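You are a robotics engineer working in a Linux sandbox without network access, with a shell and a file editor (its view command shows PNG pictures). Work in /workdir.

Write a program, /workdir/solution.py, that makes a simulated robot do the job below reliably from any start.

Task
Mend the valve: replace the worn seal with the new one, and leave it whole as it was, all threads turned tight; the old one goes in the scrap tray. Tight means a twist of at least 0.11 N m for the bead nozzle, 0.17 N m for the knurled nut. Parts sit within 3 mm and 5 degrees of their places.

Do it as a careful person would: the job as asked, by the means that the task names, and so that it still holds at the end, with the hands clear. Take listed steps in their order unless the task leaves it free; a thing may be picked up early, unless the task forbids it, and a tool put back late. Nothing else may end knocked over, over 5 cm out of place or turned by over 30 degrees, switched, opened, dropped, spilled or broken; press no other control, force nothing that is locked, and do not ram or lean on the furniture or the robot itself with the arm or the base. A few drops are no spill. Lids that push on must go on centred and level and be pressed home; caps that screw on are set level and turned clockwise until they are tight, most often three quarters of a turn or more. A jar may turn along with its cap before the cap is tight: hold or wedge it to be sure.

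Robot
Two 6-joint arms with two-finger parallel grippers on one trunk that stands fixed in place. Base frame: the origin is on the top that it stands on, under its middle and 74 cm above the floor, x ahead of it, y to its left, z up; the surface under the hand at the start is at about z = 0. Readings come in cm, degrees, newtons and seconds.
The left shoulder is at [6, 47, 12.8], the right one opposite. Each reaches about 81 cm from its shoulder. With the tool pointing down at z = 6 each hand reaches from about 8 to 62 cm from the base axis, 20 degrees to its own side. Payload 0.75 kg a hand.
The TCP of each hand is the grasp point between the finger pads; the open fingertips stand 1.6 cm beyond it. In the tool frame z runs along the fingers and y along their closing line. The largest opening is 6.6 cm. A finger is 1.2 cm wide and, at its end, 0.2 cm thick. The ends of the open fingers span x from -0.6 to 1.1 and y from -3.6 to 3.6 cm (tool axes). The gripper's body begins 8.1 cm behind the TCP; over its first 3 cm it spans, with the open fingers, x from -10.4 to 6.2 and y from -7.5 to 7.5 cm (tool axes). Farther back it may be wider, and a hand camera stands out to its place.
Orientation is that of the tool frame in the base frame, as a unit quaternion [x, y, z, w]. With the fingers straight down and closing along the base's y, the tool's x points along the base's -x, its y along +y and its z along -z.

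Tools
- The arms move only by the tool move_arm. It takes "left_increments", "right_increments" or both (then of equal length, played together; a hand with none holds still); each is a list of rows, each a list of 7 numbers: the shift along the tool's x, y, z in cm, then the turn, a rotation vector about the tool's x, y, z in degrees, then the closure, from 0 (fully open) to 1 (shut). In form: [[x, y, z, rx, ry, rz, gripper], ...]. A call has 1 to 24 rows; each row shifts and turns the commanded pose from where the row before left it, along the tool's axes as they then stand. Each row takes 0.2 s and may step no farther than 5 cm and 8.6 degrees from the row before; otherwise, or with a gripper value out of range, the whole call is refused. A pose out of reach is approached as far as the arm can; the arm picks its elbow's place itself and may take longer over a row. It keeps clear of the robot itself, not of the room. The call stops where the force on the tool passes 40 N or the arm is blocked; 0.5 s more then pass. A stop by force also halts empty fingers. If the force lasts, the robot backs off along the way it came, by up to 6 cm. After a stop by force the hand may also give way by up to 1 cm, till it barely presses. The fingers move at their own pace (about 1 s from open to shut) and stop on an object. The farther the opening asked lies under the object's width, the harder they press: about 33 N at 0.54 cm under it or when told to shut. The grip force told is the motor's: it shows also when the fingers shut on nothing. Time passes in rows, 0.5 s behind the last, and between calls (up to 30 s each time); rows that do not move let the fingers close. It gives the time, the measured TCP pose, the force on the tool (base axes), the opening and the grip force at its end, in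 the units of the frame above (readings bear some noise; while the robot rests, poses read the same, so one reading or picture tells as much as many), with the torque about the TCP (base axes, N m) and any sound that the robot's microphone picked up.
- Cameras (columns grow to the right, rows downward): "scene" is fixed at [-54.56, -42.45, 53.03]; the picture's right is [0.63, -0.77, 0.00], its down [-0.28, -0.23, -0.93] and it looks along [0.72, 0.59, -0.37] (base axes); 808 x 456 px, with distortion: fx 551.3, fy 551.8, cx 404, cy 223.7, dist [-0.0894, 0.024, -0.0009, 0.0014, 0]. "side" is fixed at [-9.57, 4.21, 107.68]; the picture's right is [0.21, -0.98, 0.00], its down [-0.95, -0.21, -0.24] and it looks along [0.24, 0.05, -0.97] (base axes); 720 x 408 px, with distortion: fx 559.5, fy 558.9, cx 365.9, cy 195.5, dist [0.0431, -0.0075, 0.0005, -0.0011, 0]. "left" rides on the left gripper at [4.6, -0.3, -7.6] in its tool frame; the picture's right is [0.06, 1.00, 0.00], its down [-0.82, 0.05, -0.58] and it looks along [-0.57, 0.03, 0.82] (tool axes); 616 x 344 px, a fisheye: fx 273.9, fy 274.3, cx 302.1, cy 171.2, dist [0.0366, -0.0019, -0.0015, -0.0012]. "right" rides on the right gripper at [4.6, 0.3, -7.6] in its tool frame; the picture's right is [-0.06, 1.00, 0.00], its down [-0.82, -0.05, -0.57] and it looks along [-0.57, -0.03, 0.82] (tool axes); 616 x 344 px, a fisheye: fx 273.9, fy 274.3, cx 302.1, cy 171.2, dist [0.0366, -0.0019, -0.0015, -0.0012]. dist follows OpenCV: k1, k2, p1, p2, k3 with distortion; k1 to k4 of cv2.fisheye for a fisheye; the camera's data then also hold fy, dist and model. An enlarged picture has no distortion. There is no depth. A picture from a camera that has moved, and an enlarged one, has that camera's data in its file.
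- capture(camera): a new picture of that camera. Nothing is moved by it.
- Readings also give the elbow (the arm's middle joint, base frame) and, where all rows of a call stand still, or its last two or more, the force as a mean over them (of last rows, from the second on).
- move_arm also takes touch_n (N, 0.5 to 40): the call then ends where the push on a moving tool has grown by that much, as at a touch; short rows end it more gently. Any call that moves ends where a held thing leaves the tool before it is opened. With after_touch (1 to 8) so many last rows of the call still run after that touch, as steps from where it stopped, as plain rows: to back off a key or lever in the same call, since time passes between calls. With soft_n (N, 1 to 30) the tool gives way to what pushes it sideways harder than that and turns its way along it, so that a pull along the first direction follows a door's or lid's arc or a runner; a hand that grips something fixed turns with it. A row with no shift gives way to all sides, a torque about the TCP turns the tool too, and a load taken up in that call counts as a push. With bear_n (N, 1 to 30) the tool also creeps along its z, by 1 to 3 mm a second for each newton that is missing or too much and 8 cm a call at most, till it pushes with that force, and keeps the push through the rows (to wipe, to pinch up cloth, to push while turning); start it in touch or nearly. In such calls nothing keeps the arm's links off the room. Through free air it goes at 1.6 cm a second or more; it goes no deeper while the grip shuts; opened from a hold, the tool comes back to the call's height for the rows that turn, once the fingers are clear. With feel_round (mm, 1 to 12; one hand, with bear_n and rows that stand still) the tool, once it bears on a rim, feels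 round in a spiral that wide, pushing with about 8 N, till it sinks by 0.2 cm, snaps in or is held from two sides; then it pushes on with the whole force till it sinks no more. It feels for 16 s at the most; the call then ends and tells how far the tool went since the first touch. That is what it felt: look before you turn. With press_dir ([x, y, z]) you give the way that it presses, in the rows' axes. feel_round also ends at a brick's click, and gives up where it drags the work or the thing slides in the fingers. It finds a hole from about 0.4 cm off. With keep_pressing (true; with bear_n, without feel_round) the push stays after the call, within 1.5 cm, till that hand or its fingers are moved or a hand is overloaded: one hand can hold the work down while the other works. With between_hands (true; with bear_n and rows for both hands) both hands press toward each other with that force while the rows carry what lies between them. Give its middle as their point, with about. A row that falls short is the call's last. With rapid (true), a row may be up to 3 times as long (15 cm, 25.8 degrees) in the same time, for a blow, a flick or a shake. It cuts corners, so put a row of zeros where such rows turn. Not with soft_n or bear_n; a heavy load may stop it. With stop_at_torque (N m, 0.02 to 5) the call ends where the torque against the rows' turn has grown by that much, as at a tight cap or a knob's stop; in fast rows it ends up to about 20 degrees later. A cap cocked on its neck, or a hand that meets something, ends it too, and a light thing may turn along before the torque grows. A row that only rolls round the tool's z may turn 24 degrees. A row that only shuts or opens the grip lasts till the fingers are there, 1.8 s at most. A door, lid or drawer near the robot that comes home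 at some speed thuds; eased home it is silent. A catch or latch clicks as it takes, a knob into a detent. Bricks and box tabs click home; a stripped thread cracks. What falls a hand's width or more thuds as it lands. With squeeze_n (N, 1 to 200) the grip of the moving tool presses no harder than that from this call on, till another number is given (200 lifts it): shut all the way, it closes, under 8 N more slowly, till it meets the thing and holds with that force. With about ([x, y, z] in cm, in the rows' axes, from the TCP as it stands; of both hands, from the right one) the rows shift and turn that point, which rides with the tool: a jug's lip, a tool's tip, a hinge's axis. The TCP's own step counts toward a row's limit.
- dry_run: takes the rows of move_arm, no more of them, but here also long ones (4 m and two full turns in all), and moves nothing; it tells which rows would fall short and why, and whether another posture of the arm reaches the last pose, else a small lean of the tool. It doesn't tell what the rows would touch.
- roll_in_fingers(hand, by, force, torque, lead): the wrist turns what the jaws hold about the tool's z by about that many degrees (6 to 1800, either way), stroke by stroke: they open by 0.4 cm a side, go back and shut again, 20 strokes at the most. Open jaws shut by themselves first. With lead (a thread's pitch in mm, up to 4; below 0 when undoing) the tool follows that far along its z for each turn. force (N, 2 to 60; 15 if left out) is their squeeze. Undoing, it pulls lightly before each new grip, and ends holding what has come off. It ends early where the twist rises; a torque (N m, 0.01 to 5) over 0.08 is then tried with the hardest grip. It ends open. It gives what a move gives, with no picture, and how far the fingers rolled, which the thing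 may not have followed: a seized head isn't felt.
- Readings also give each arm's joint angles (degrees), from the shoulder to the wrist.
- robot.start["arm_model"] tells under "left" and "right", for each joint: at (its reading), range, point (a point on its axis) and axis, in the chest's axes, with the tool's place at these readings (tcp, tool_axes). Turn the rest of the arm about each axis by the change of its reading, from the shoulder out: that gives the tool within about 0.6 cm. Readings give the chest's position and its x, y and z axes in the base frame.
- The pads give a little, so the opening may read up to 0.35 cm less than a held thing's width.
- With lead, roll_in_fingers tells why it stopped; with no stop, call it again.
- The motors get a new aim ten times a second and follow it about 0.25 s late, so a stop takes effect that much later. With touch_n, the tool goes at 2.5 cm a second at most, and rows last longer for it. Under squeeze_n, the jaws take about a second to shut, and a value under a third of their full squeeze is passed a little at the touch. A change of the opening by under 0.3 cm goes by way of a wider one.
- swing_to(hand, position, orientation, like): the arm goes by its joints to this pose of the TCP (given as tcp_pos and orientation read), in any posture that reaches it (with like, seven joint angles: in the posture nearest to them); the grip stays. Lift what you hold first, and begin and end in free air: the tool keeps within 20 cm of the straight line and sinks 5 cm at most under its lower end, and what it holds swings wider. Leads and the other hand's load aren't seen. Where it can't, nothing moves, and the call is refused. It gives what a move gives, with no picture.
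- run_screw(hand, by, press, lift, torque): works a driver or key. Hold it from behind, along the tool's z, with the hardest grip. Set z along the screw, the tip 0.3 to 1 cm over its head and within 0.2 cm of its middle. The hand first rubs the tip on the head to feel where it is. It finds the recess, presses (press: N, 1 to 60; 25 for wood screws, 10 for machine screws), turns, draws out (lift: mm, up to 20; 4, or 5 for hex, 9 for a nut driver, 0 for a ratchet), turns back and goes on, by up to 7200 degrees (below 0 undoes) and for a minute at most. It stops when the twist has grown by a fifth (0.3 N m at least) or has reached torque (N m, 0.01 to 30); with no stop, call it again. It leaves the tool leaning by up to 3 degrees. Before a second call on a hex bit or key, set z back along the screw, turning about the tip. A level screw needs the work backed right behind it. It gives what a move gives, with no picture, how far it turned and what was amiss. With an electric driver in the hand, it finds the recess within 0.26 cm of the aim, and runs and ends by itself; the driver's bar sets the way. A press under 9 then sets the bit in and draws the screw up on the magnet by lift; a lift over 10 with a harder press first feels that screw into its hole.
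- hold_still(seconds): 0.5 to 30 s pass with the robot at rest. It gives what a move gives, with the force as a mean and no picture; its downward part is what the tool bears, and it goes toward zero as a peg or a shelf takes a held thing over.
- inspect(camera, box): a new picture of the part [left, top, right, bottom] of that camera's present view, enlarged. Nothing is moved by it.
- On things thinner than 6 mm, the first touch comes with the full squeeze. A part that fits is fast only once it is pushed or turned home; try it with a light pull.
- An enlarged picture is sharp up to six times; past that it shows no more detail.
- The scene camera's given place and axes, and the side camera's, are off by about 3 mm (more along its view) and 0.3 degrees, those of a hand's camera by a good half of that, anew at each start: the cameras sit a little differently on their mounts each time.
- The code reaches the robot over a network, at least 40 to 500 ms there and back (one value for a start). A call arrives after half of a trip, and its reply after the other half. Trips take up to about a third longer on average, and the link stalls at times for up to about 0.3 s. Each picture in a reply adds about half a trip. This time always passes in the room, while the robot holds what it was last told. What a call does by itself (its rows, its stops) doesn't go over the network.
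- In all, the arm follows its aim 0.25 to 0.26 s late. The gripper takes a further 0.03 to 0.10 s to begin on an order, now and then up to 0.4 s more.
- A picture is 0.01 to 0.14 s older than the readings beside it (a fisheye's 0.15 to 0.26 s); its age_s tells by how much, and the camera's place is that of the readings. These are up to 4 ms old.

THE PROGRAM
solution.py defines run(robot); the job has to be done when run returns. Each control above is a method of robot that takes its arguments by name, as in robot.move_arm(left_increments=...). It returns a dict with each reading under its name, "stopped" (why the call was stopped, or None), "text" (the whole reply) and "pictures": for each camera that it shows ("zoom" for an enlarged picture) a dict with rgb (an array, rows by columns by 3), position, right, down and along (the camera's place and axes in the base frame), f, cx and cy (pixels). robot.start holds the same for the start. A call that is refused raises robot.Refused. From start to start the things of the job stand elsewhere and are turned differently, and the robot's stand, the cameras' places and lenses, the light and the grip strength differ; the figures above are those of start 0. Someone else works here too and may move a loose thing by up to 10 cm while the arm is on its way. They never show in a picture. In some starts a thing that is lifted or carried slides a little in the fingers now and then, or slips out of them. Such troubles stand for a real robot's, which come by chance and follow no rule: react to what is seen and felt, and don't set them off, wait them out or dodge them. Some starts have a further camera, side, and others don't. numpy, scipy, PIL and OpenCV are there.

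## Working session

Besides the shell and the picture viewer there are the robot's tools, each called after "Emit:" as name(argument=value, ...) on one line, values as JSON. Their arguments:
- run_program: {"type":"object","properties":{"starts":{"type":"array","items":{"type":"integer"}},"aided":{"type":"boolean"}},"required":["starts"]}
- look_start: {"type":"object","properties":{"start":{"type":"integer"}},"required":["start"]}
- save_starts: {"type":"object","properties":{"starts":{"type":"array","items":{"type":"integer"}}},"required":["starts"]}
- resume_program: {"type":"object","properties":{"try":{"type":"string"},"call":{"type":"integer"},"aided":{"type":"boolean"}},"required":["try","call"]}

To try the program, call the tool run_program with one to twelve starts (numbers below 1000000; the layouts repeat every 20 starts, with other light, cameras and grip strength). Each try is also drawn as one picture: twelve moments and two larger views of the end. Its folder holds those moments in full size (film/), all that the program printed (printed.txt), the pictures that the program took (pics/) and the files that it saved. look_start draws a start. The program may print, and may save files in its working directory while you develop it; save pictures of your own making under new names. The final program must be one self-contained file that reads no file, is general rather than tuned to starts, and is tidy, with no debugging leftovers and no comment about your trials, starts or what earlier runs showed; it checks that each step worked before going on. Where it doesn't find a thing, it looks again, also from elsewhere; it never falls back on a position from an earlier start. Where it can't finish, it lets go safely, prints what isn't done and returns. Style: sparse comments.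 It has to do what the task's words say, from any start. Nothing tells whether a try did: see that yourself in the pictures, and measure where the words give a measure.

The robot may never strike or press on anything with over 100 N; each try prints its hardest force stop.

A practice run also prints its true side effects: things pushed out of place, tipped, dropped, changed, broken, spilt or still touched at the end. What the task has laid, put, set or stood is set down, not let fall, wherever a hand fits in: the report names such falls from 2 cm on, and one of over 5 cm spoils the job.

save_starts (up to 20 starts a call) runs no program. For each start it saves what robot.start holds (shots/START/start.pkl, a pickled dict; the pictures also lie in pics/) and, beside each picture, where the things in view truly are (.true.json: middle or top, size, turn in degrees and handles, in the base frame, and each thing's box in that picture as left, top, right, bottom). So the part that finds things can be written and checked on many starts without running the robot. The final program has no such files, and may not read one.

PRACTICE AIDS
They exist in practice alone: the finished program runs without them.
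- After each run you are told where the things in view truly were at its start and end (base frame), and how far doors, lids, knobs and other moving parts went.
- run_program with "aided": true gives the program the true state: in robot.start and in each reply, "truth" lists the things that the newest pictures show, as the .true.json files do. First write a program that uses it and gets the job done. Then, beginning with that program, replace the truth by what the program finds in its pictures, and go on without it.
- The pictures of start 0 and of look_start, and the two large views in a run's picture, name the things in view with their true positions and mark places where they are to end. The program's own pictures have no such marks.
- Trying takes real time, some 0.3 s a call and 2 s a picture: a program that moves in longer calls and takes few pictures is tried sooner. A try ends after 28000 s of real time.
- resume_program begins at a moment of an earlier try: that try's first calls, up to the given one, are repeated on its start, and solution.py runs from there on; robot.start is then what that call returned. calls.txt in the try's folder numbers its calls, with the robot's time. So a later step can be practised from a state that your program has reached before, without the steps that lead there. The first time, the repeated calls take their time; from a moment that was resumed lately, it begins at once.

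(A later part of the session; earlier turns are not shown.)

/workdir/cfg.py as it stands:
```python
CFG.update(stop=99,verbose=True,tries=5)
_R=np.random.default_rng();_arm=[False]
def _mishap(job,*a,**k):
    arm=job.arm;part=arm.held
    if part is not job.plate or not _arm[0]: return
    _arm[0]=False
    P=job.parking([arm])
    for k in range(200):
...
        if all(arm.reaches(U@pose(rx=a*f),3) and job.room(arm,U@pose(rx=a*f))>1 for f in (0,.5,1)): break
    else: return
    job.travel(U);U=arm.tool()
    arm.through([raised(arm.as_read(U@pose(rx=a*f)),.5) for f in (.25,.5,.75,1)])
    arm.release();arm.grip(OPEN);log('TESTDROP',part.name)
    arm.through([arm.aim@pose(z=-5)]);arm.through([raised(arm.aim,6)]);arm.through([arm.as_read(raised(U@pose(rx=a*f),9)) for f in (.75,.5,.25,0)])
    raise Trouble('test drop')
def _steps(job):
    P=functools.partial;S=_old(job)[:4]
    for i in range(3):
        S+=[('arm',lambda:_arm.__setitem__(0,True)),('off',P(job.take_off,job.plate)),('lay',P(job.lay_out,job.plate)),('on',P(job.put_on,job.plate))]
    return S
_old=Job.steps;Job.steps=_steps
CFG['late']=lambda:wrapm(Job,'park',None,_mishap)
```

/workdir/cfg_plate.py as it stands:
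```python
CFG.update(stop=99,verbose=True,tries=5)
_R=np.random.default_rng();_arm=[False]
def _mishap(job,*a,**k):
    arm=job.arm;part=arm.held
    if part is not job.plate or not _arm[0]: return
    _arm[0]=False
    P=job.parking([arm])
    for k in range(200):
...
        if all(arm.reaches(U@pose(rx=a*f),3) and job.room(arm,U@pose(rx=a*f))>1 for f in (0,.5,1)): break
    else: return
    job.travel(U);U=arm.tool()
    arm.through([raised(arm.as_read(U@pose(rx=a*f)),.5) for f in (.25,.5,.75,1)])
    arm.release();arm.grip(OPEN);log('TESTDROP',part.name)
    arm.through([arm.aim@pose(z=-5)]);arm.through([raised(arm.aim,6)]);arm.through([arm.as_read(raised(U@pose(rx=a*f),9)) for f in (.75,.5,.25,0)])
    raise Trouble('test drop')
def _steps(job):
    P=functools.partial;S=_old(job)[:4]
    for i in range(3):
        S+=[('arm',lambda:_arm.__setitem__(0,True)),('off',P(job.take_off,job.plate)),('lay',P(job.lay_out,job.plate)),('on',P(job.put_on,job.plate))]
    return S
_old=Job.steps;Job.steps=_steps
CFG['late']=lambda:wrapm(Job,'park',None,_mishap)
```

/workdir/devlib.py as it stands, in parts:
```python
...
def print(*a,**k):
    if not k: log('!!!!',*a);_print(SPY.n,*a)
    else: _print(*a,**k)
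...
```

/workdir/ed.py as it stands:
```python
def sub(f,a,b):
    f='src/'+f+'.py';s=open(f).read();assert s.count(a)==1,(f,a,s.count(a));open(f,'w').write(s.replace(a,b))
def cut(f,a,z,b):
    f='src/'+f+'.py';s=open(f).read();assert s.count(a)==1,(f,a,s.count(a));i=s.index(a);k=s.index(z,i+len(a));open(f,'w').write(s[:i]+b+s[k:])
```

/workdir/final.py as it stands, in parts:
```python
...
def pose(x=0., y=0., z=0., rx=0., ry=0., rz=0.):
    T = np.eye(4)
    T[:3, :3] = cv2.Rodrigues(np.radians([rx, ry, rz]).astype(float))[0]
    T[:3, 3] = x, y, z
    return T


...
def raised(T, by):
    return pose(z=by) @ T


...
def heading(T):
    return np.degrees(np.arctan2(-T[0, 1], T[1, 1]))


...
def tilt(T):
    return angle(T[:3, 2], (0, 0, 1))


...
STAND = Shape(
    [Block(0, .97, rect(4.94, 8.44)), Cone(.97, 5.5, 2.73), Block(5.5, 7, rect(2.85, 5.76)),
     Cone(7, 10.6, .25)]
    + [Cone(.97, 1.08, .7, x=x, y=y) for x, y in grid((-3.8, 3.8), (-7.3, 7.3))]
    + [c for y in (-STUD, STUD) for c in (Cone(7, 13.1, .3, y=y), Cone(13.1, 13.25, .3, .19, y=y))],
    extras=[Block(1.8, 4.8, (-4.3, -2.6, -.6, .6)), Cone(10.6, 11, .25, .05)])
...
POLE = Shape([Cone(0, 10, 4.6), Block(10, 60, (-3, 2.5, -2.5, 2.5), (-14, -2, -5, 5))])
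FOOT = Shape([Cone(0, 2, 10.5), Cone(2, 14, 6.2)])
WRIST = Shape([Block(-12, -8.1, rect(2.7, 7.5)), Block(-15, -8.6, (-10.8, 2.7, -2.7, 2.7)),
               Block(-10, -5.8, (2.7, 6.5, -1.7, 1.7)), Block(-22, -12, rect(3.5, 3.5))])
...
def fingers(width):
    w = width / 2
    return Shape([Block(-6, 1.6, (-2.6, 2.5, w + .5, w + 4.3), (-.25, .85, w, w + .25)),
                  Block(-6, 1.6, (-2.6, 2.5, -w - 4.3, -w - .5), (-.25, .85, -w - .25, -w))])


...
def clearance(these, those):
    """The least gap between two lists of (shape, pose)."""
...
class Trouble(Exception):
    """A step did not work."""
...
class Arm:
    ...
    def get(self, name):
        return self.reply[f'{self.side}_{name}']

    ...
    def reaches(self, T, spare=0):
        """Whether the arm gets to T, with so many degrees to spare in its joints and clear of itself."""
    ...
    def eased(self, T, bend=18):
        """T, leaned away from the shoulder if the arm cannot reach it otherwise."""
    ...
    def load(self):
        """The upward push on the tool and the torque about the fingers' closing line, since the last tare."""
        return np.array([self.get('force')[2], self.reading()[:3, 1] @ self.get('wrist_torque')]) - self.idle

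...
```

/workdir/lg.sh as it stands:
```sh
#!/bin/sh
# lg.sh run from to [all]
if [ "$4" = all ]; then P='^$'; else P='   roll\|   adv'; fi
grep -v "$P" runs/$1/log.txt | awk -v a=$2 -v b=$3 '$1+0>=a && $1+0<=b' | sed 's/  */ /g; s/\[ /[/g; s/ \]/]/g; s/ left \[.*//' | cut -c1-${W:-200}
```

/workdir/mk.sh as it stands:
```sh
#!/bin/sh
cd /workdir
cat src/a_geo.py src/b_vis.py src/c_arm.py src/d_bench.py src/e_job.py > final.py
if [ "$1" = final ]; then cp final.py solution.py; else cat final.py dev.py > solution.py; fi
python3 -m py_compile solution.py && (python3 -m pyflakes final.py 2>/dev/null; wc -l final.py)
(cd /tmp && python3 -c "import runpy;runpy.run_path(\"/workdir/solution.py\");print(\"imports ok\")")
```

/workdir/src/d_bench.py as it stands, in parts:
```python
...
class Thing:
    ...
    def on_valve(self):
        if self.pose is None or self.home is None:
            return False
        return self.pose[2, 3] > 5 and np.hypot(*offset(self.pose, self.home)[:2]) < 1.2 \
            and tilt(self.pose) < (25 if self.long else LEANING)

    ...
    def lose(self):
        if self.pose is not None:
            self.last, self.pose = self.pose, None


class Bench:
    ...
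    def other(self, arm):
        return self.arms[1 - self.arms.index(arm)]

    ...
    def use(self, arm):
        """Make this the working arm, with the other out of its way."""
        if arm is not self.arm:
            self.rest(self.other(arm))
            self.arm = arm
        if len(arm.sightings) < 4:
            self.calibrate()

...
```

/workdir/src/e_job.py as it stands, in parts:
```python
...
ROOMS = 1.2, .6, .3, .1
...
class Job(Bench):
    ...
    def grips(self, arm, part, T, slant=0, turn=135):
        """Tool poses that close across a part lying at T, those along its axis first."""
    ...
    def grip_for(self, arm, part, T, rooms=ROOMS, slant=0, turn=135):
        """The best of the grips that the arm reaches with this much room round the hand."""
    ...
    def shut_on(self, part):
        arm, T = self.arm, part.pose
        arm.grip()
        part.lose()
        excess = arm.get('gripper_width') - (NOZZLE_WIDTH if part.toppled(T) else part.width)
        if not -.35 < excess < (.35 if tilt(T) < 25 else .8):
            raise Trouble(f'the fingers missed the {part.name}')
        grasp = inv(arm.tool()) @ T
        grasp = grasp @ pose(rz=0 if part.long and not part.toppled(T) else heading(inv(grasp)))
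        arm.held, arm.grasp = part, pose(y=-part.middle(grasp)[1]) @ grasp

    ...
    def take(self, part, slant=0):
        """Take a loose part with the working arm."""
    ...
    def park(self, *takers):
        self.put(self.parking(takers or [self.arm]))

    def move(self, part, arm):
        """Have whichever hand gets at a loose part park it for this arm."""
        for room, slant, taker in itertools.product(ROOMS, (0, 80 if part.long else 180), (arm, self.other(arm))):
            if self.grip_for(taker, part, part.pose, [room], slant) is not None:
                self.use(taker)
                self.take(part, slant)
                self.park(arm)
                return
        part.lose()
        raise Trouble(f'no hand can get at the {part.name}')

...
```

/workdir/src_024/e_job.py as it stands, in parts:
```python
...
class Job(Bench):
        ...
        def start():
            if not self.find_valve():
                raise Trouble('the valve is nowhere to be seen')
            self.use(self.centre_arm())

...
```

```bash
cd /workdir && grep "thud\|TESTDROP" runs/042_start18/log.txt | cut -c1-100;  W=165 ./lg.sh 042_start18 344 372 | grep -v "travel" | head -12; W=165 ./lg.sh 042_start18 473 504 | grep -v "travel" | head -12; grep -c thud runs/04[012]_*/log.txt | tr '\n' ' '
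cat > t41.py <<'E'
from tl import *
def mk(f):
    ck=pickle.load(open(f,'rb'));st=pickle.load(open('shots/11/start.pkl','rb'));st['arm_model']=ck['model']
    class R: start=st;Refused=KeyError
    job=Job(R());d=ck['job'];dec=lambda e:job.things[e[1]] if e[0]=='T' else job.arms[e[1]] if e[0]=='A' else e[1]
    job.fixtures=list(zip((STAND,POLE,FOOT,FOOT),d['fix']));job.arm=dec(d['arm'])
    for o,s in zip(job.things+job.arms,d['things']+d['arms']):
        for k,v in s.items(): setattr(o,k,dec(v))
    return job
if __name__=='__main__':
  for f in ('runs/042_start10/ck06_call229.pkl','runs/042_start15/ck14_call512.pkl'):
    job=mk(f);p=job.plate;print(f,p.pose[:3,3],heading(p.pose),tilt(p.pose))
    for arm in job.arms:
        for g in job.grips(arm,p,p.pose,80)[:8]:
            H=[(fingers(p.opening),g),(WRIST,g)]
            c={t.name:clearance(H,[(t.shape,t.pose)]) for t in job.things if t is not p and t.pose is not None};c['fix']=clearance(H,job.fixtures)
            print(' ',arm.side,round(heading(g)),round(tilt(g)),arm.reaches(g,9),arm.reaches(arm.eased(raised(g,7))),{k:round(v,1) for k,v in c.items() if v<.5})
E
python3 t41.py | sed 's/np.float64//g'
```

```text
 223  425.8 TESTDROP nozzle plate
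 226  431.2 TEXT heard: thud
 322  577.4 TESTDROP nozzle plate
 325  582.8 TEXT heard: thud
 450  787.7 TESTDROP nozzle plate
 453  792.9 TEXT heard: thud
 344 626.3 spot nozzle plate True [0.77, 'sh0.57'] p[-8.12 -14.3 2.08] t[-9.3 56.5] y99.4 tilt 90 exp [-8.12 -14.35 2.05] TRUE [([-8.2, -13.3, 2.0], -81.0, 90)]
 349 634.1 lower True p[-9.07 -10. 2.75] t[-17.1 26.3] y99.2 load [-1.3 -0.04] F [-0.8, -1.1, 1.5] Mz -0.06 w 5.77 0.0
 352 637.6 grip None p[-8.85 -11.07 2.92] t[-17.3 25.8] y99.2 load [-3.1 -0.06] F [0.8, 4.7, -0.3] Mz -0.01 w 2.0 32.9
 354 640.2 lift True p[-8.1 -14.46 5.84] t[9.6 -56.5] y99.8 load [-5.2 -0.24] F [-0.5, 0.1, -5.5] Mz 0.05 w 2.0 33.1
 354 640.2 >> put 
 358 646.8 measure nozzle plate False [0.42, 0.43] slid [-0. 0. 0. 0. 0. 0.] g [2.45 -0.01 2.38] slant 60.4 p[-4.43 -21.26 4.86] t[-0.2 19.8] y90.2 TRUE [([-4.2, -21
 362 653.3 lower True p[-4.53 -21.57 1.54] t[0.1 19.8] y89.9 load [-0.3 -0.04] F [0.5, -0.5, -0.1] Mz 0.11 w 2.0 32.9
 364 655.8 lower False p[-4.36 -21.48 1.2] t[-0.4 19.5] y90.3 load [4.7 -0.13] F [-0.8, -1.6, 4.9] Mz 0.08 w 2.0 33.1
 365 657.9 grip None p[-4.38 -21.16 4.59] t[0.1 -37.1] y90.5 load [0.1 0.11] F [0.1, 0.5, 0.3] Mz -0.03 w 5.31 0.2
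 368 661.8 lift True p[-4.44 -21.25 9.84] t[-0.2 -37.4] y89.5 load [-3.3 -0.1] F [0.4, 0.1, -3.0] Mz -0.11 w 5.31 0.1
 368 661.8 >> search nozzle plate
 371 666.1 hints nozzle plate [array([-4.22, -22.54, 0.]), array([-4.22, -22.54, 0.])]
 473 837.9 spot nozzle plate True [0.76, 'sh0.49'] p[1.7 -21.22 2.33] t[-51.8 16.8] y-18.0 tilt 108 exp [1.7 -21.22 2.3] TRUE [([3.3, -21.6, 2.0], -18.0, 108)]
 477 844.5 lower True p[5.47 -22.4 2.57] t[33.5 -10.8] y162.1 load [-0.3 -0.03] F [1.8, 0.2, 1.9] Mz 0.02 w 5.77 0.0
 480 848.0 grip None p[4.65 -22.15 2.51] t[33.6 -11.1] y162.0 load [-1.6 0.08] F [3.8, 1.1, 0.6] Mz 0.02 w 2.03 33.5
 482 850.7 lift True p[1.57 -21.28 6.] t[-51.7 17.] y161.9 load [-6.7 0.17] F [0.7, 0.1, -6.1] Mz -0.04 w 2.03 32.1
 482 850.7 >> put 
 486 858.1 measure nozzle plate True [0.76, 0.76] slid [0.08 0.02 -0.02 -0.36 -0.3 -0.12] g [-2.25 0.04 2.01] slant -70.2 p[-4.49 -19.5 6.19] t[-0.1 57.3] y90.1 TRUE
 490 864.7 lower True p[-4.54 -19.45 2.83] t[-0.3 57.3] y90.3 load [-0.5 -0.01] F [0.7, 0.6, -1.0] Mz 0.08 w 2.04 32.7
 494 869.2 lower False p[-4.53 -19.31 1.93] t[-0.3 57.3] y90.3 load [6.2 -0.07] F [-2.3, -1.8, 5.7] Mz 0.04 w 2.04 33.0
 495 871.8 grip None p[-4.46 -22.12 3.05] t[-0.2 -19.8] y90.2 load [0.6 -0.06] F [-1.6, -0.5, 0.1] Mz 0.04 w 5.2 0.1
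 498 875.6 lift True p[-4.28 -22.02 8.53] t[-0.2 -19.7] y89.8 load [-2.7 -0.09] F [-1.0, 0.5, -2.6] Mz -0.1 w 5.2 0.1
 498 875.6 >> search nozzle plate
 501 879.6 hints nozzle plate [array([-4.34, -20.23, 0.])]
runs/040_start1/log.txt:0 runs/040_start13/log.txt:0 runs/040_start17/log.txt:0 runs/040_start4/log.txt:1 runs/040_start6/log.txt:2 runs/040_start9/log.txt:0 runs/041_start12/log.txt:2 runs/041_start2/log.txt:1 runs/041_start5/log.txt:2 runs/041_start8/log.txt:1 runs/042_start10/log.txt:1 runs/042_start15/log.txt:3 runs/042_start18/log.txt:3 runs/042_start3/log.txt:1 runs/042_start5/log.txt:1 runs/042_start7/log.txt:1 runs/042_start10/ck06_call229.pkl [ -1.25 -16.57   2.45] 132.96601109734084 108.02070454997157
  right 133 142 True True {'knurled nut': (0.1), 'valve housing': (-0.7), 'fix': (-0.3)}
  right 133 152 True True {'knurled nut': (0.1), 'valve housing': (-0.7), 'fix': (-0.1)}
  right 128 139 True True {'knurled nut': (0.0), 'valve housing': (-1.7), 'fix': (-1.3)}
  right 138 139 True True {'knurled nut': (0.0)}
  right -42 139 True True {'knurled nut': (0.0)}
  right 128 148 True True {'knurled nut': (0.0), 'valve housing': (-1.8), 'fix': (-1.3)}
  right 138 148 True True {'knurled nut': (0.0)}
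  right -42 148 True True {'knurled nut': (-0.0)}
  left -47 142 False True {'knurled nut': (0.1), 'valve housing': (-0.7), 'fix': (-0.3)}
  left -47 152 False True {'knurled nut': (0.1), 'valve housing': (-0.7), 'fix': (0.2)}
  left -52 139 False True {'knurled nut': (0.0), 'valve housing': (-1.9), 'fix': (-1.3)}
  left -42 139 False True {'knurled nut': (0.0)}
  left 138 139 False True {'knurled nut': (0.0)}
  left -52 148 False True {'knurled nut': (0.0), 'valve housing': (-1.7), 'fix': (-1.3)}
  left -42 148 False True {'knurled nut': (-0.0)}
  left 138 148 False True {'knurled nut': (0.0)}
runs/042_start15/ck14_call512.pkl [ -7.64 -10.12  -0.03] 82.82233764173469 0.015492156444212452
  right 173 180 True True {}
  right -7 180 True True {'valve housing': (0.3)}
  right 173 170 True True {}
  right 173 170 True True {'valve housing': (0.2)}
  right -7 170 True True {'valve housing': (0.1), 'fix': (0.3)}
  right -7 170 True True {}
  right 173 160 True True {}
  right 173 160 True True {'valve housing': (-0.9), 'fix': (-0.3)}
  left -7 180 False True {'valve housing': (0.3)}
  left 173 180 False True {}
  left -7 170 False True {'valve housing': (0.1), 'fix': (0.3)}
  left -7 170 False True {}
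  left 173 170 True True {}
  left 173 170 False True {'valve housing': (0.2)}
  left -7 160 False True {'valve housing': (-1.1), 'fix': (-0.5)}
  left -7 160 True True {}
```

```bash
cd /workdir && cat > t42.py <<'E'
from t41 import *
job=mk('runs/042_start15/ck14_call512.pkl');p=job.plate;arm=job.arms[0]
print(job.grip_for(arm,p,p.pose))
for g in job.grips(arm,p,p.pose,80)[:7]:
    out=[]
    for U in (g,raised(g,3),arm.eased(raised(g,7))):
        H=[(fingers(p.opening),U),(WRIST,U)]
        c={t.name:clearance(H,[(t.shape,t.pose)]) for t in job.things if t is not p and t.pose is not None}
        for i,f in enumerate(job.fixtures): c[i]=clearance(H,[f])
        out.append({k:round(float(v),2) for k,v in c.items() if not v>.7})
    print(round(heading(g)),round(tilt(g)),out)
print([(t.name,t.pose is not None and t.pose[:3,3]) for t in job.things])
E
python3 t42.py; W=165 ./lg.sh 042_start15 504 524 | grep -v "travel" | tail -12
```

```text
None
173 180 [{}, {}, {}]
-7 180 [{'valve housing': 0.3}, {}, {}]
173 170 [{}, {}, {}]
173 170 [{'valve housing': 0.18, 0: 0.69}, {'valve housing': 0.51}, {}]
-7 170 [{'valve housing': 0.12, 0: 0.28}, {'valve housing': 0.51}, {}]
-7 170 [{}, {}, {}]
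173 160 [{}, {}, {}]
[('knurled nut', array([ -7.53, -13.64,  -0.05])), ('knurled nut', array([-5.91, 13.55, -0.1 ])), ('nozzle plate', array([ -7.64, -10.12,  -0.03])), ('needle seat', array([0., 0., 9.])), ('valve housing', array([0., 0., 7.])), ('worn seal', array([0., 0., 7.])), ('new seal', array([-17.52,  -0.31,   0.03])), ('scrap tray', array([-8.77, 32.98, -0.42])), ('leaflet', array([14.4,  3.2,  0. ]))]
 512 926.2 >> move nozzle plate right
 512 926.2 !!!! Trouble: no hand can get at the nozzle plate.
 512 926.2 >> recover
 513 952.8 grip None p[-5.67 -13.35 11.89] t[-0.4 0.8] y90.1 load [2.8 0.2] F [-0.5, -0.4, 0.7] Mz 0.0 w 6.59 0.0
 517 957.6 lift True p[-5.76 -13.28 18.26] t[-0. 1.5] y89.6 load [-3.2 -0.12] F [-0.5, -0.2, -2.5] Mz 0.01 w 6.59 0.0
 517 957.6 >> search nozzle plate
 520 960.6 hints nozzle plate [array([-7.65, -10.49, 0.]), array([-7.65, -10.49, 0.])]
 523 964.5 spot nozzle plate True 0.83 p[-7.64 -10.11 -0.01] t[-0. 0.] y82.8 tilt 0 exp [-7.65 -10.49 0.] TRUE [([-7.6, -10.2, 1.4], 83.0, 0)]
 523 964.5 >> move nozzle plate right
 523 964.5 !!!! Trouble: no hand can get at the nozzle plate.
 523 964.5 >> recover
 524 986.8 grip None p[-7.16 -12.67 11.92] t[-0.4 0.9] y89.8 load [-1.2 -0.02] F [-0.1, 0.6, -0.5] Mz 0.04 w 6.59 0.1
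```

```bash
cd /workdir && python3 - <<'E'
from ed import *
cut('e_job','''        """Have whichever hand gets at a loose part park it for this arm."""''','''        part.lose()
        raise Trouble(f'no hand''','''        """Have whichever hand gets at a loose part park it for this arm; if none does, move a part next to it."""
        gap = lambda t: -np.inf if t is part else clearance([(t.shape, t.pose)], [(part.shape, part.pose)])
        near = [t for t in self.things if t.width and t.pose is not None and not t.on_valve() and gap(t) < 3]
        for thing, room, lean, taker in itertools.product(sorted(near, key=gap), ROOMS, (0, 1), (arm, self.other(arm))):
            slant = lean * (80 if thing.long else 180)
            if self.grip_for(taker, thing, thing.pose, [room], slant) is not None:
                self.use(taker)
                self.take(thing, slant)
                self.park(arm if thing is part else taker)
                return
''')
E
awk 'length>120{print FILENAME": "FNR": "length}' src/*.py
(cat cfg_plate.py; echo "CFG.update(resume='/workdir/runs/042_start10/ck06_call229.pkl',stop=8)") > cfg.py; ./mk.sh
```

```text
1557 final.py
imports ok
```

Emit:
resume_program(try="042_start10", call=229, aided=true)

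```text
start 10: the program ran to its end; ended at 647 s after 44 calls; force stops 0; side effects: none; picture: runs/043_start10/film.png
truly, at the start (base frame, cm): seal middle [12.2, -14.3, 1.0], turned -102.0 degrees; valve housing middle [35.2, -5.0, 8.6], turned -90.0 degrees; nozzle plate middle [36.0, -5.0, 11.6], turned -90.0 degrees; bead nozzle middle [36.0, -5.0, 14.5], turned -90.0 degrees; knurled nut middle [36.0, -0.4, 13.0], turned -90.0 degrees; knurled nut middle [36.0, -9.6, 13.0], turned -90.0 degrees; scrap tray top [27.5, 28.0, 0.4], turned -90.0 degrees; scrap tray middle [27.5, 28.0, 1.3], turned -90.0 degrees
truly, at the end (base frame, cm): seal middle [12.2, -14.3, 1.0], turned -102.0 degrees; valve housing middle [35.2, -5.0, 8.6], turned -90.0 degrees; needle seat middle [36.0, -5.0, 10.2], turned -90.0 degrees; nozzle plate middle [36.9, -18.5, 2.0], turned -158.0 degrees; bead nozzle middle [35.8, -15.9, 1.2], turned -158.0 degrees; knurled nut middle [26.9, -16.1, 1.2], turned -36.0 degrees; knurled nut middle [25.3, -13.9, 1.0], turned -117.0 degrees; scrap tray top [27.5, 28.0, 0.4], turned -90.0 degrees; scrap tray middle [27.5, 28.0, 1.3], turned -90.0 degrees; leaflet middle [67.0, -1.2, 13.3], turned -85.0 degrees
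229 Trouble: no hand can get at the nozzle plate.
245 Trouble: the knurled nut does not lie as it did.
249 Trouble: no hand can get at the nozzle plate.
259 Trouble: no hand can get at the nozzle plate.
269 Trouble: no hand can get at the nozzle plate.
273 step 6 Trouble('gave up: lay') real 254
```

```bash
cd /workdir && (cat cfg_plate.py; echo "CFG.update(resume='/workdir/runs/042_start15/ck14_call512.pkl',stop=99)") > cfg.py; ./mk.sh
```

```text
1557 final.py
imports ok
```

Emit:
resume_program(try="042_start15", call=512, aided=true)

```text
start 15: the program ran to its end; ended at 1188 s after 149 calls; force stops 0; side effects: none; picture: runs/044_start15/film.png
truly, at the start (base frame, cm): seal middle [13.6, -0.4, 1.0], turned -177.0 degrees; valve housing middle [30.2, 0.0, 8.6], turned -90.0 degrees; nozzle plate middle [31.0, 0.0, 11.6], turned -90.0 degrees; bead nozzle middle [31.0, 0.0, 14.5], turned -90.0 degrees; knurled nut middle [31.0, 4.6, 13.0], turned -90.0 degrees; knurled nut middle [31.0, -4.6, 13.0], turned -90.0 degrees; scrap tray top [22.5, 33.0, 0.4], turned -90.0 degrees; scrap tray middle [22.5, 33.0, 1.3], turned -90.0 degrees; leaflet middle [55.5, 2.9, 13.3], turned -90.0 degrees
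truly, at the end (base frame, cm): seal middle [13.6, -0.4, 1.0], turned -177.0 degrees; valve housing middle [30.2, 0.0, 8.6], turned -90.0 degrees; needle seat middle [7.5, -3.1, 1.0], turned -25.0 degrees; nozzle plate middle [31.0, -0.1, 11.6], turned 90.0 degrees; bead nozzle middle [31.0, -0.1, 14.5], turned 90.0 degrees; knurled nut middle [25.2, 13.6, 1.0], turned -110.0 degrees; knurled nut middle [21.3, -11.7, 1.0], turned -22.0 degrees; scrap tray top [22.5, 33.0, 0.4], turned -90.0 degrees; scrap tray middle [22.5, 33.0, 1.3], turned -90.0 degrees
529 Trouble: the fingers met something over the knurled nut.
543 Trouble: the nozzle plate does not lie as it did.
580 Trouble: something lies under the nozzle plate.
661 done, real 421
```

```bash
cd /workdir && python3 - <<'E'
import glob,pickle,numpy as np
for r in ('044_start15','043_start10'):
  last={}
  for f in sorted(glob.glob(f'runs/{r}/v*.pkl')):
    d=pickle.load(open(f,'rb'))
    for i,t in enumerate(d['truth']):
        if t['name'] in('needle seat','nozzle plate') and 'centre' in t:
            c=(np.array(t['centre'])-d['V']).round(0).tolist()
            if last.get(t['name'])!=c: print(r,f[-8:-4],t['name'],c,t['tilt']);last[t['name']]=c
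E
W=160 ./lg.sh 044_start15 512 600 | grep -v "travel\|grip None\|hints" | head -40
```

```text
044_start15 0517 nozzle plate [-7.0, -18.0, 2.0] 108
044_start15 0543 needle seat [-24.0, -3.0, 1.0] 90
044_start15 0543 nozzle plate [-6.0, -18.0, 2.0] 90
044_start15 0576 nozzle plate [-15.0, -15.0, 5.0] 10
044_start15 0585 nozzle plate [2.0, -21.0, 5.0] 10
044_start15 0600 nozzle plate [2.0, -20.0, 1.0] 0
044_start15 0630 nozzle plate [0.0, 0.0, 18.0] 1
044_start15 0660 nozzle plate [0.0, -0.0, 12.0] 0
043_start10 0237 needle seat [0.0, 0.0, 10.0] 0
043_start10 0237 nozzle plate [1.0, -14.0, 2.0] 107
 512 928.0 begin 05:45:02 [31. 0. 0.] ['scene', 'right', 'left', 'side']
 512 928.0 ==== step 14 lay real 0 cpu 1
 512 928.0 >> move nozzle plate right
 512 928.0 >> take knurled nut 
 517 958.4 spot knurled nut True 0.83 p[-8.46 -13.81 -0.13] t[-0. 0.] y105.1 tilt 0 exp [-7.53 -13.64 -0.05] TRUE [([-5.8, 13.6, 1.0], -20.0, 0), ([-8.4, -14.0,
 522 969.7 lower True p[-8.45 -13.56 5.11] t[-0.3 -10.5] y89.9 load [0. 0.] F [-0.9, 0.0, 6.7] Mz 0.02 w 3.65 0.1
 524 970.8 spot knurled nut True [0.8, 'sh0.71'] p[-8.46 -13.83 -0.08] t[-0. 0.] y105.1 tilt 0 exp [-8.46 -13.81 -0.13] TRUE [([-5.8, 13.6, 1.0], -20.0, 0), ([-
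 529 977.2 lower False p[-8.6 -13.37 4.4] t[0.1 -10.7] y90.0 load [14.3 0.29] F [-5.2, 0.6, 18.5] Mz -0.02 w 3.62 0.2
 529 977.2 !!!! Trouble: the fingers met something over the knurled nut.
 529 977.2 >> recover
 534 983.4 lift True p[-8.56 -13.81 10.23] t[0.6 -9.5] y89.4 load [-13.6 -0.35] F [-0.5, -0.1, -3.4] Mz 0.0 w 4.91 0.0
 534 983.4 ==== step 15 on real 85 cpu 35
 534 983.4 >> take nozzle plate
 543 994.4 spot nozzle plate False [0.11] exp [-7.64 -10.12 -0.03] TRUE [([-6.3, -18.5, 2.0], -45.0, 90)]
 543 994.4 !!!! Trouble: the nozzle plate does not lie as it did.
 543 994.4 >> recover
 547 1001.0 lift True p[-7.99 -10.4 14.39] t[0.4 1.3] y172.7 load [-1.4 0.02] F [-0.5, -0.3, -3.0] Mz -0.03 w 6.61 0.0
 547 1001.0 >> search nozzle plate
 553 1010.9 spot nozzle plate True 0.8 p[-5.48 -19.43 2.01] t[40.7 -40.3] y135.3 tilt 90 exp [-6.02 -18.84 0.] TRUE [([-6.3, -18.5, 2.0], -45.0, 90)]
 553 1010.9 >> move nozzle plate right
 553 1010.9 >> take nozzle plate 
 558 1035.4 spot nozzle plate True [0.75, 'sh0.54'] p[-5.47 -19.45 2.03] t[40.8 -40.2] y135.5 tilt 90 exp [-5.48 -19.43 2.01] TRUE [([-6.3, -18.5, 2.0], -45.0, 
 562 1042.3 lower True p[-8.77 -16.17 5.63] t[-26.3 25.4] y135.5 load [-0. 0.05] F [-0.8, 1.5, 2.4] Mz -0.09 w 5.81 0.0
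 564 1043.4 spot nozzle plate True [0.78, 'sh0.61'] p[-5.49 -19.44 2.01] t[-40.8 40.2] y135.5 tilt 90 exp [-5.47 -19.45 2.03] TRUE [([-6.3, -18.5, 2.0], -45.0, 
 568 1049.8 lower True p[-8.72 -16.1 2.79] t[-26.5 25.5] y135.9 load [-0.4 0.04] F [0.1, 0.6, 2.1] Mz -0.08 w 5.81 0.1
 572 1054.9 lift True p[-5.7 -19.72 5.52] t[40.4 -40.7] y134.8 load [-5.8 -0.13] F [-0.1, 0.7, -5.7] Mz 0.09 w 2.01 32.5
 572 1054.9 >> put 
 576 1061.8 measure nozzle plate True [0.8, 0.8] slid [-0.11 -0.09 -0.01 0.14 0.14 -0.14] g [2.35 -0.1 2.69] slant 49.7 p[-14.91 -15.42 4.12] t[-2.4 9.6] y104.8
 580 1068.5 lower False p[-14.81 -14.66 1.66] t[-4.1 7.7] y106.4 load [21.6 -0.06] F [-3.9, -4.9, 16.7] Mz -0.08 w 2.05 32.9
 580 1068.5 !!!! Trouble: something lies under the nozzle plate.
 580 1068.5 >> recover
 581 1069.8 lift False p[-15.01 -15.56 2.24] t[-2. 9.9] y104.5 load [-22.9 0.03] F [0.3, 1.8, -6.2] Mz -0.1 w 2.01 32.9
 581 1069.8 >> put 
 585 1075.5 measure nozzle plate False [0.32, 0.4] slid [-0. 0. -0. 0. 0. 0.] g [2.35 -0.1 2.69] slant 49.7 p[1.35 -21.57 3.88] t[0.2 10.2] y90.0 TRUE [([1.5, -
 588 1081.4 lower True p[1.67 -21.19 1.33] t[-0. 9.5] y90.2 load [-0.9 -0.01] F [1.0, -0.3, -1.1] Mz 0.15 w 2.0 33.1
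 593 1087.2 lower False p[1.65 -21.23 0.4] t[-0.6 9.3] y90.2 load [5.1 0.16] F [-0.1, -1.5, 4.9] Mz 0.0 w 2.0 33.3
 597 1092.2 lift True p[1.24 -21.28 9.14] t[0.1 -36.9] y89.7 load [-4.9 0.12] F [-0.4, 0.1, -2.3] Mz -0.13 w 5.31 0.1
 597 1092.2 >> search nozzle plate
```

```bash
cd /workdir && ls && cat mk.sh && cat cfg.py && wc -l src/*.py
```

```text
__pycache__
arm0.py
cal9.pkl
cases_tip.pkl
cfg.py
cfg_cock.py
cfg_droptest.py
cfg_plate.py
dev.py
devlib.py
ed.py
exp.py
expd.py
expg.py
expj.py
final.py
ins.py
lg.sh
lib0.py
mk.sh
mont.py
nutcol.pkl
p1.py
p2.py
pics
pj.py
res0.pkl
res1.pkl
runs
shots
sol_034.py
sol_039.py
solution.py
src
src_024
src_026
src_029
src_031
src_034
src_039
start0
t1.py
t10.py
t11.py
t12.py
t13.py
t14.py
t15.py
t16.py
t17.py
t18.py
t19.py
t2.py
t20.py
t21.py
t22.py
t23.py
t24.py
t25.py
t26.py
t27.py
t28.py
t29.py
t3.py
t30.out
t30.py
t31.py
t32.py
t33.py
t34.py
t35.py
t36.py
t37.py
t38.py
t39.py
t4.py
t40.py
t41.py
t42.py
t5.py
t6.py
t7.py
t8.py
t9.py
t_fing.py
t_leaf.py
t_leaf2.py
t_meas.py
tl.py
tools_list.py
truth20.pkl
v
vis0.py
#!/bin/sh
cd /workdir
cat src/a_geo.py src/b_vis.py src/c_arm.py src/d_bench.py src/e_job.py > final.py
if [ "$1" = final ]; then cp final.py solution.py; else cat final.py dev.py > solution.py; fi
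python3 -m py_compile solution.py && (python3 -m pyflakes final.py 2>/dev/null; wc -l final.py)
(cd /tmp && python3 -c "import runpy;runpy.run_path(\"/workdir/solution.py\");print(\"imports ok\")")
CFG.update(stop=99,verbose=True,tries=5)
_R=np.random.default_rng();_arm=[False]
def _mishap(job,*a,**k):
    arm=job.arm;part=arm.held
    if part is not job.plate or not _arm[0]: return
    _arm[0]=False
    P=job.parking([arm])
    for k in range(200):
        T=pose(*P[:2,3]+_R.normal(0,2+k/30,2),_R.uniform(6,7.5),rz=_R.uniform(-80,80));U=arm.holding(T);a=_R.choice([-1,1])*_R.uniform(76,88)
        if all(arm.reaches(U@pose(rx=a*f),3) and job.room(arm,U@pose(rx=a*f))>1 for f in (0,.5,1)): break
    else: return
    job.travel(U);U=arm.tool()
    arm.through([raised(arm.as_read(U@pose(rx=a*f)),.5) for f in (.25,.5,.75,1)])
    arm.release();arm.grip(OPEN);log('TESTDROP',part.name)
    arm.through([arm.aim@pose(z=-5)]);arm.through([raised(arm.aim,6)]);arm.through([arm.as_read(raised(U@pose(rx=a*f),9)) for f in (.75,.5,.25,0)])
    raise Trouble('test drop')
def _steps(job):
    P=functools.partial;S=_old(job)[:4]
    for i in range(3):
        S+=[('arm',lambda:_arm.__setitem__(0,True)),('off',P(job.take_off,job.plate)),('lay',P(job.lay_out,job.plate)),('on',P(job.put_on,job.plate))]
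    return S
_old=Job.steps;Job.steps=_steps
CFG['late']=lambda:wrapm(Job,'park',None,_mishap)
CFG.update(resume='/workdir/runs/042_start15/ck14_call512.pkl',stop=99)
  266 src/a_geo.py
  253 src/b_vis.py
  275 src/c_arm.py
  332 src/d_bench.py
  431 src/e_job.py
 1557 total
```

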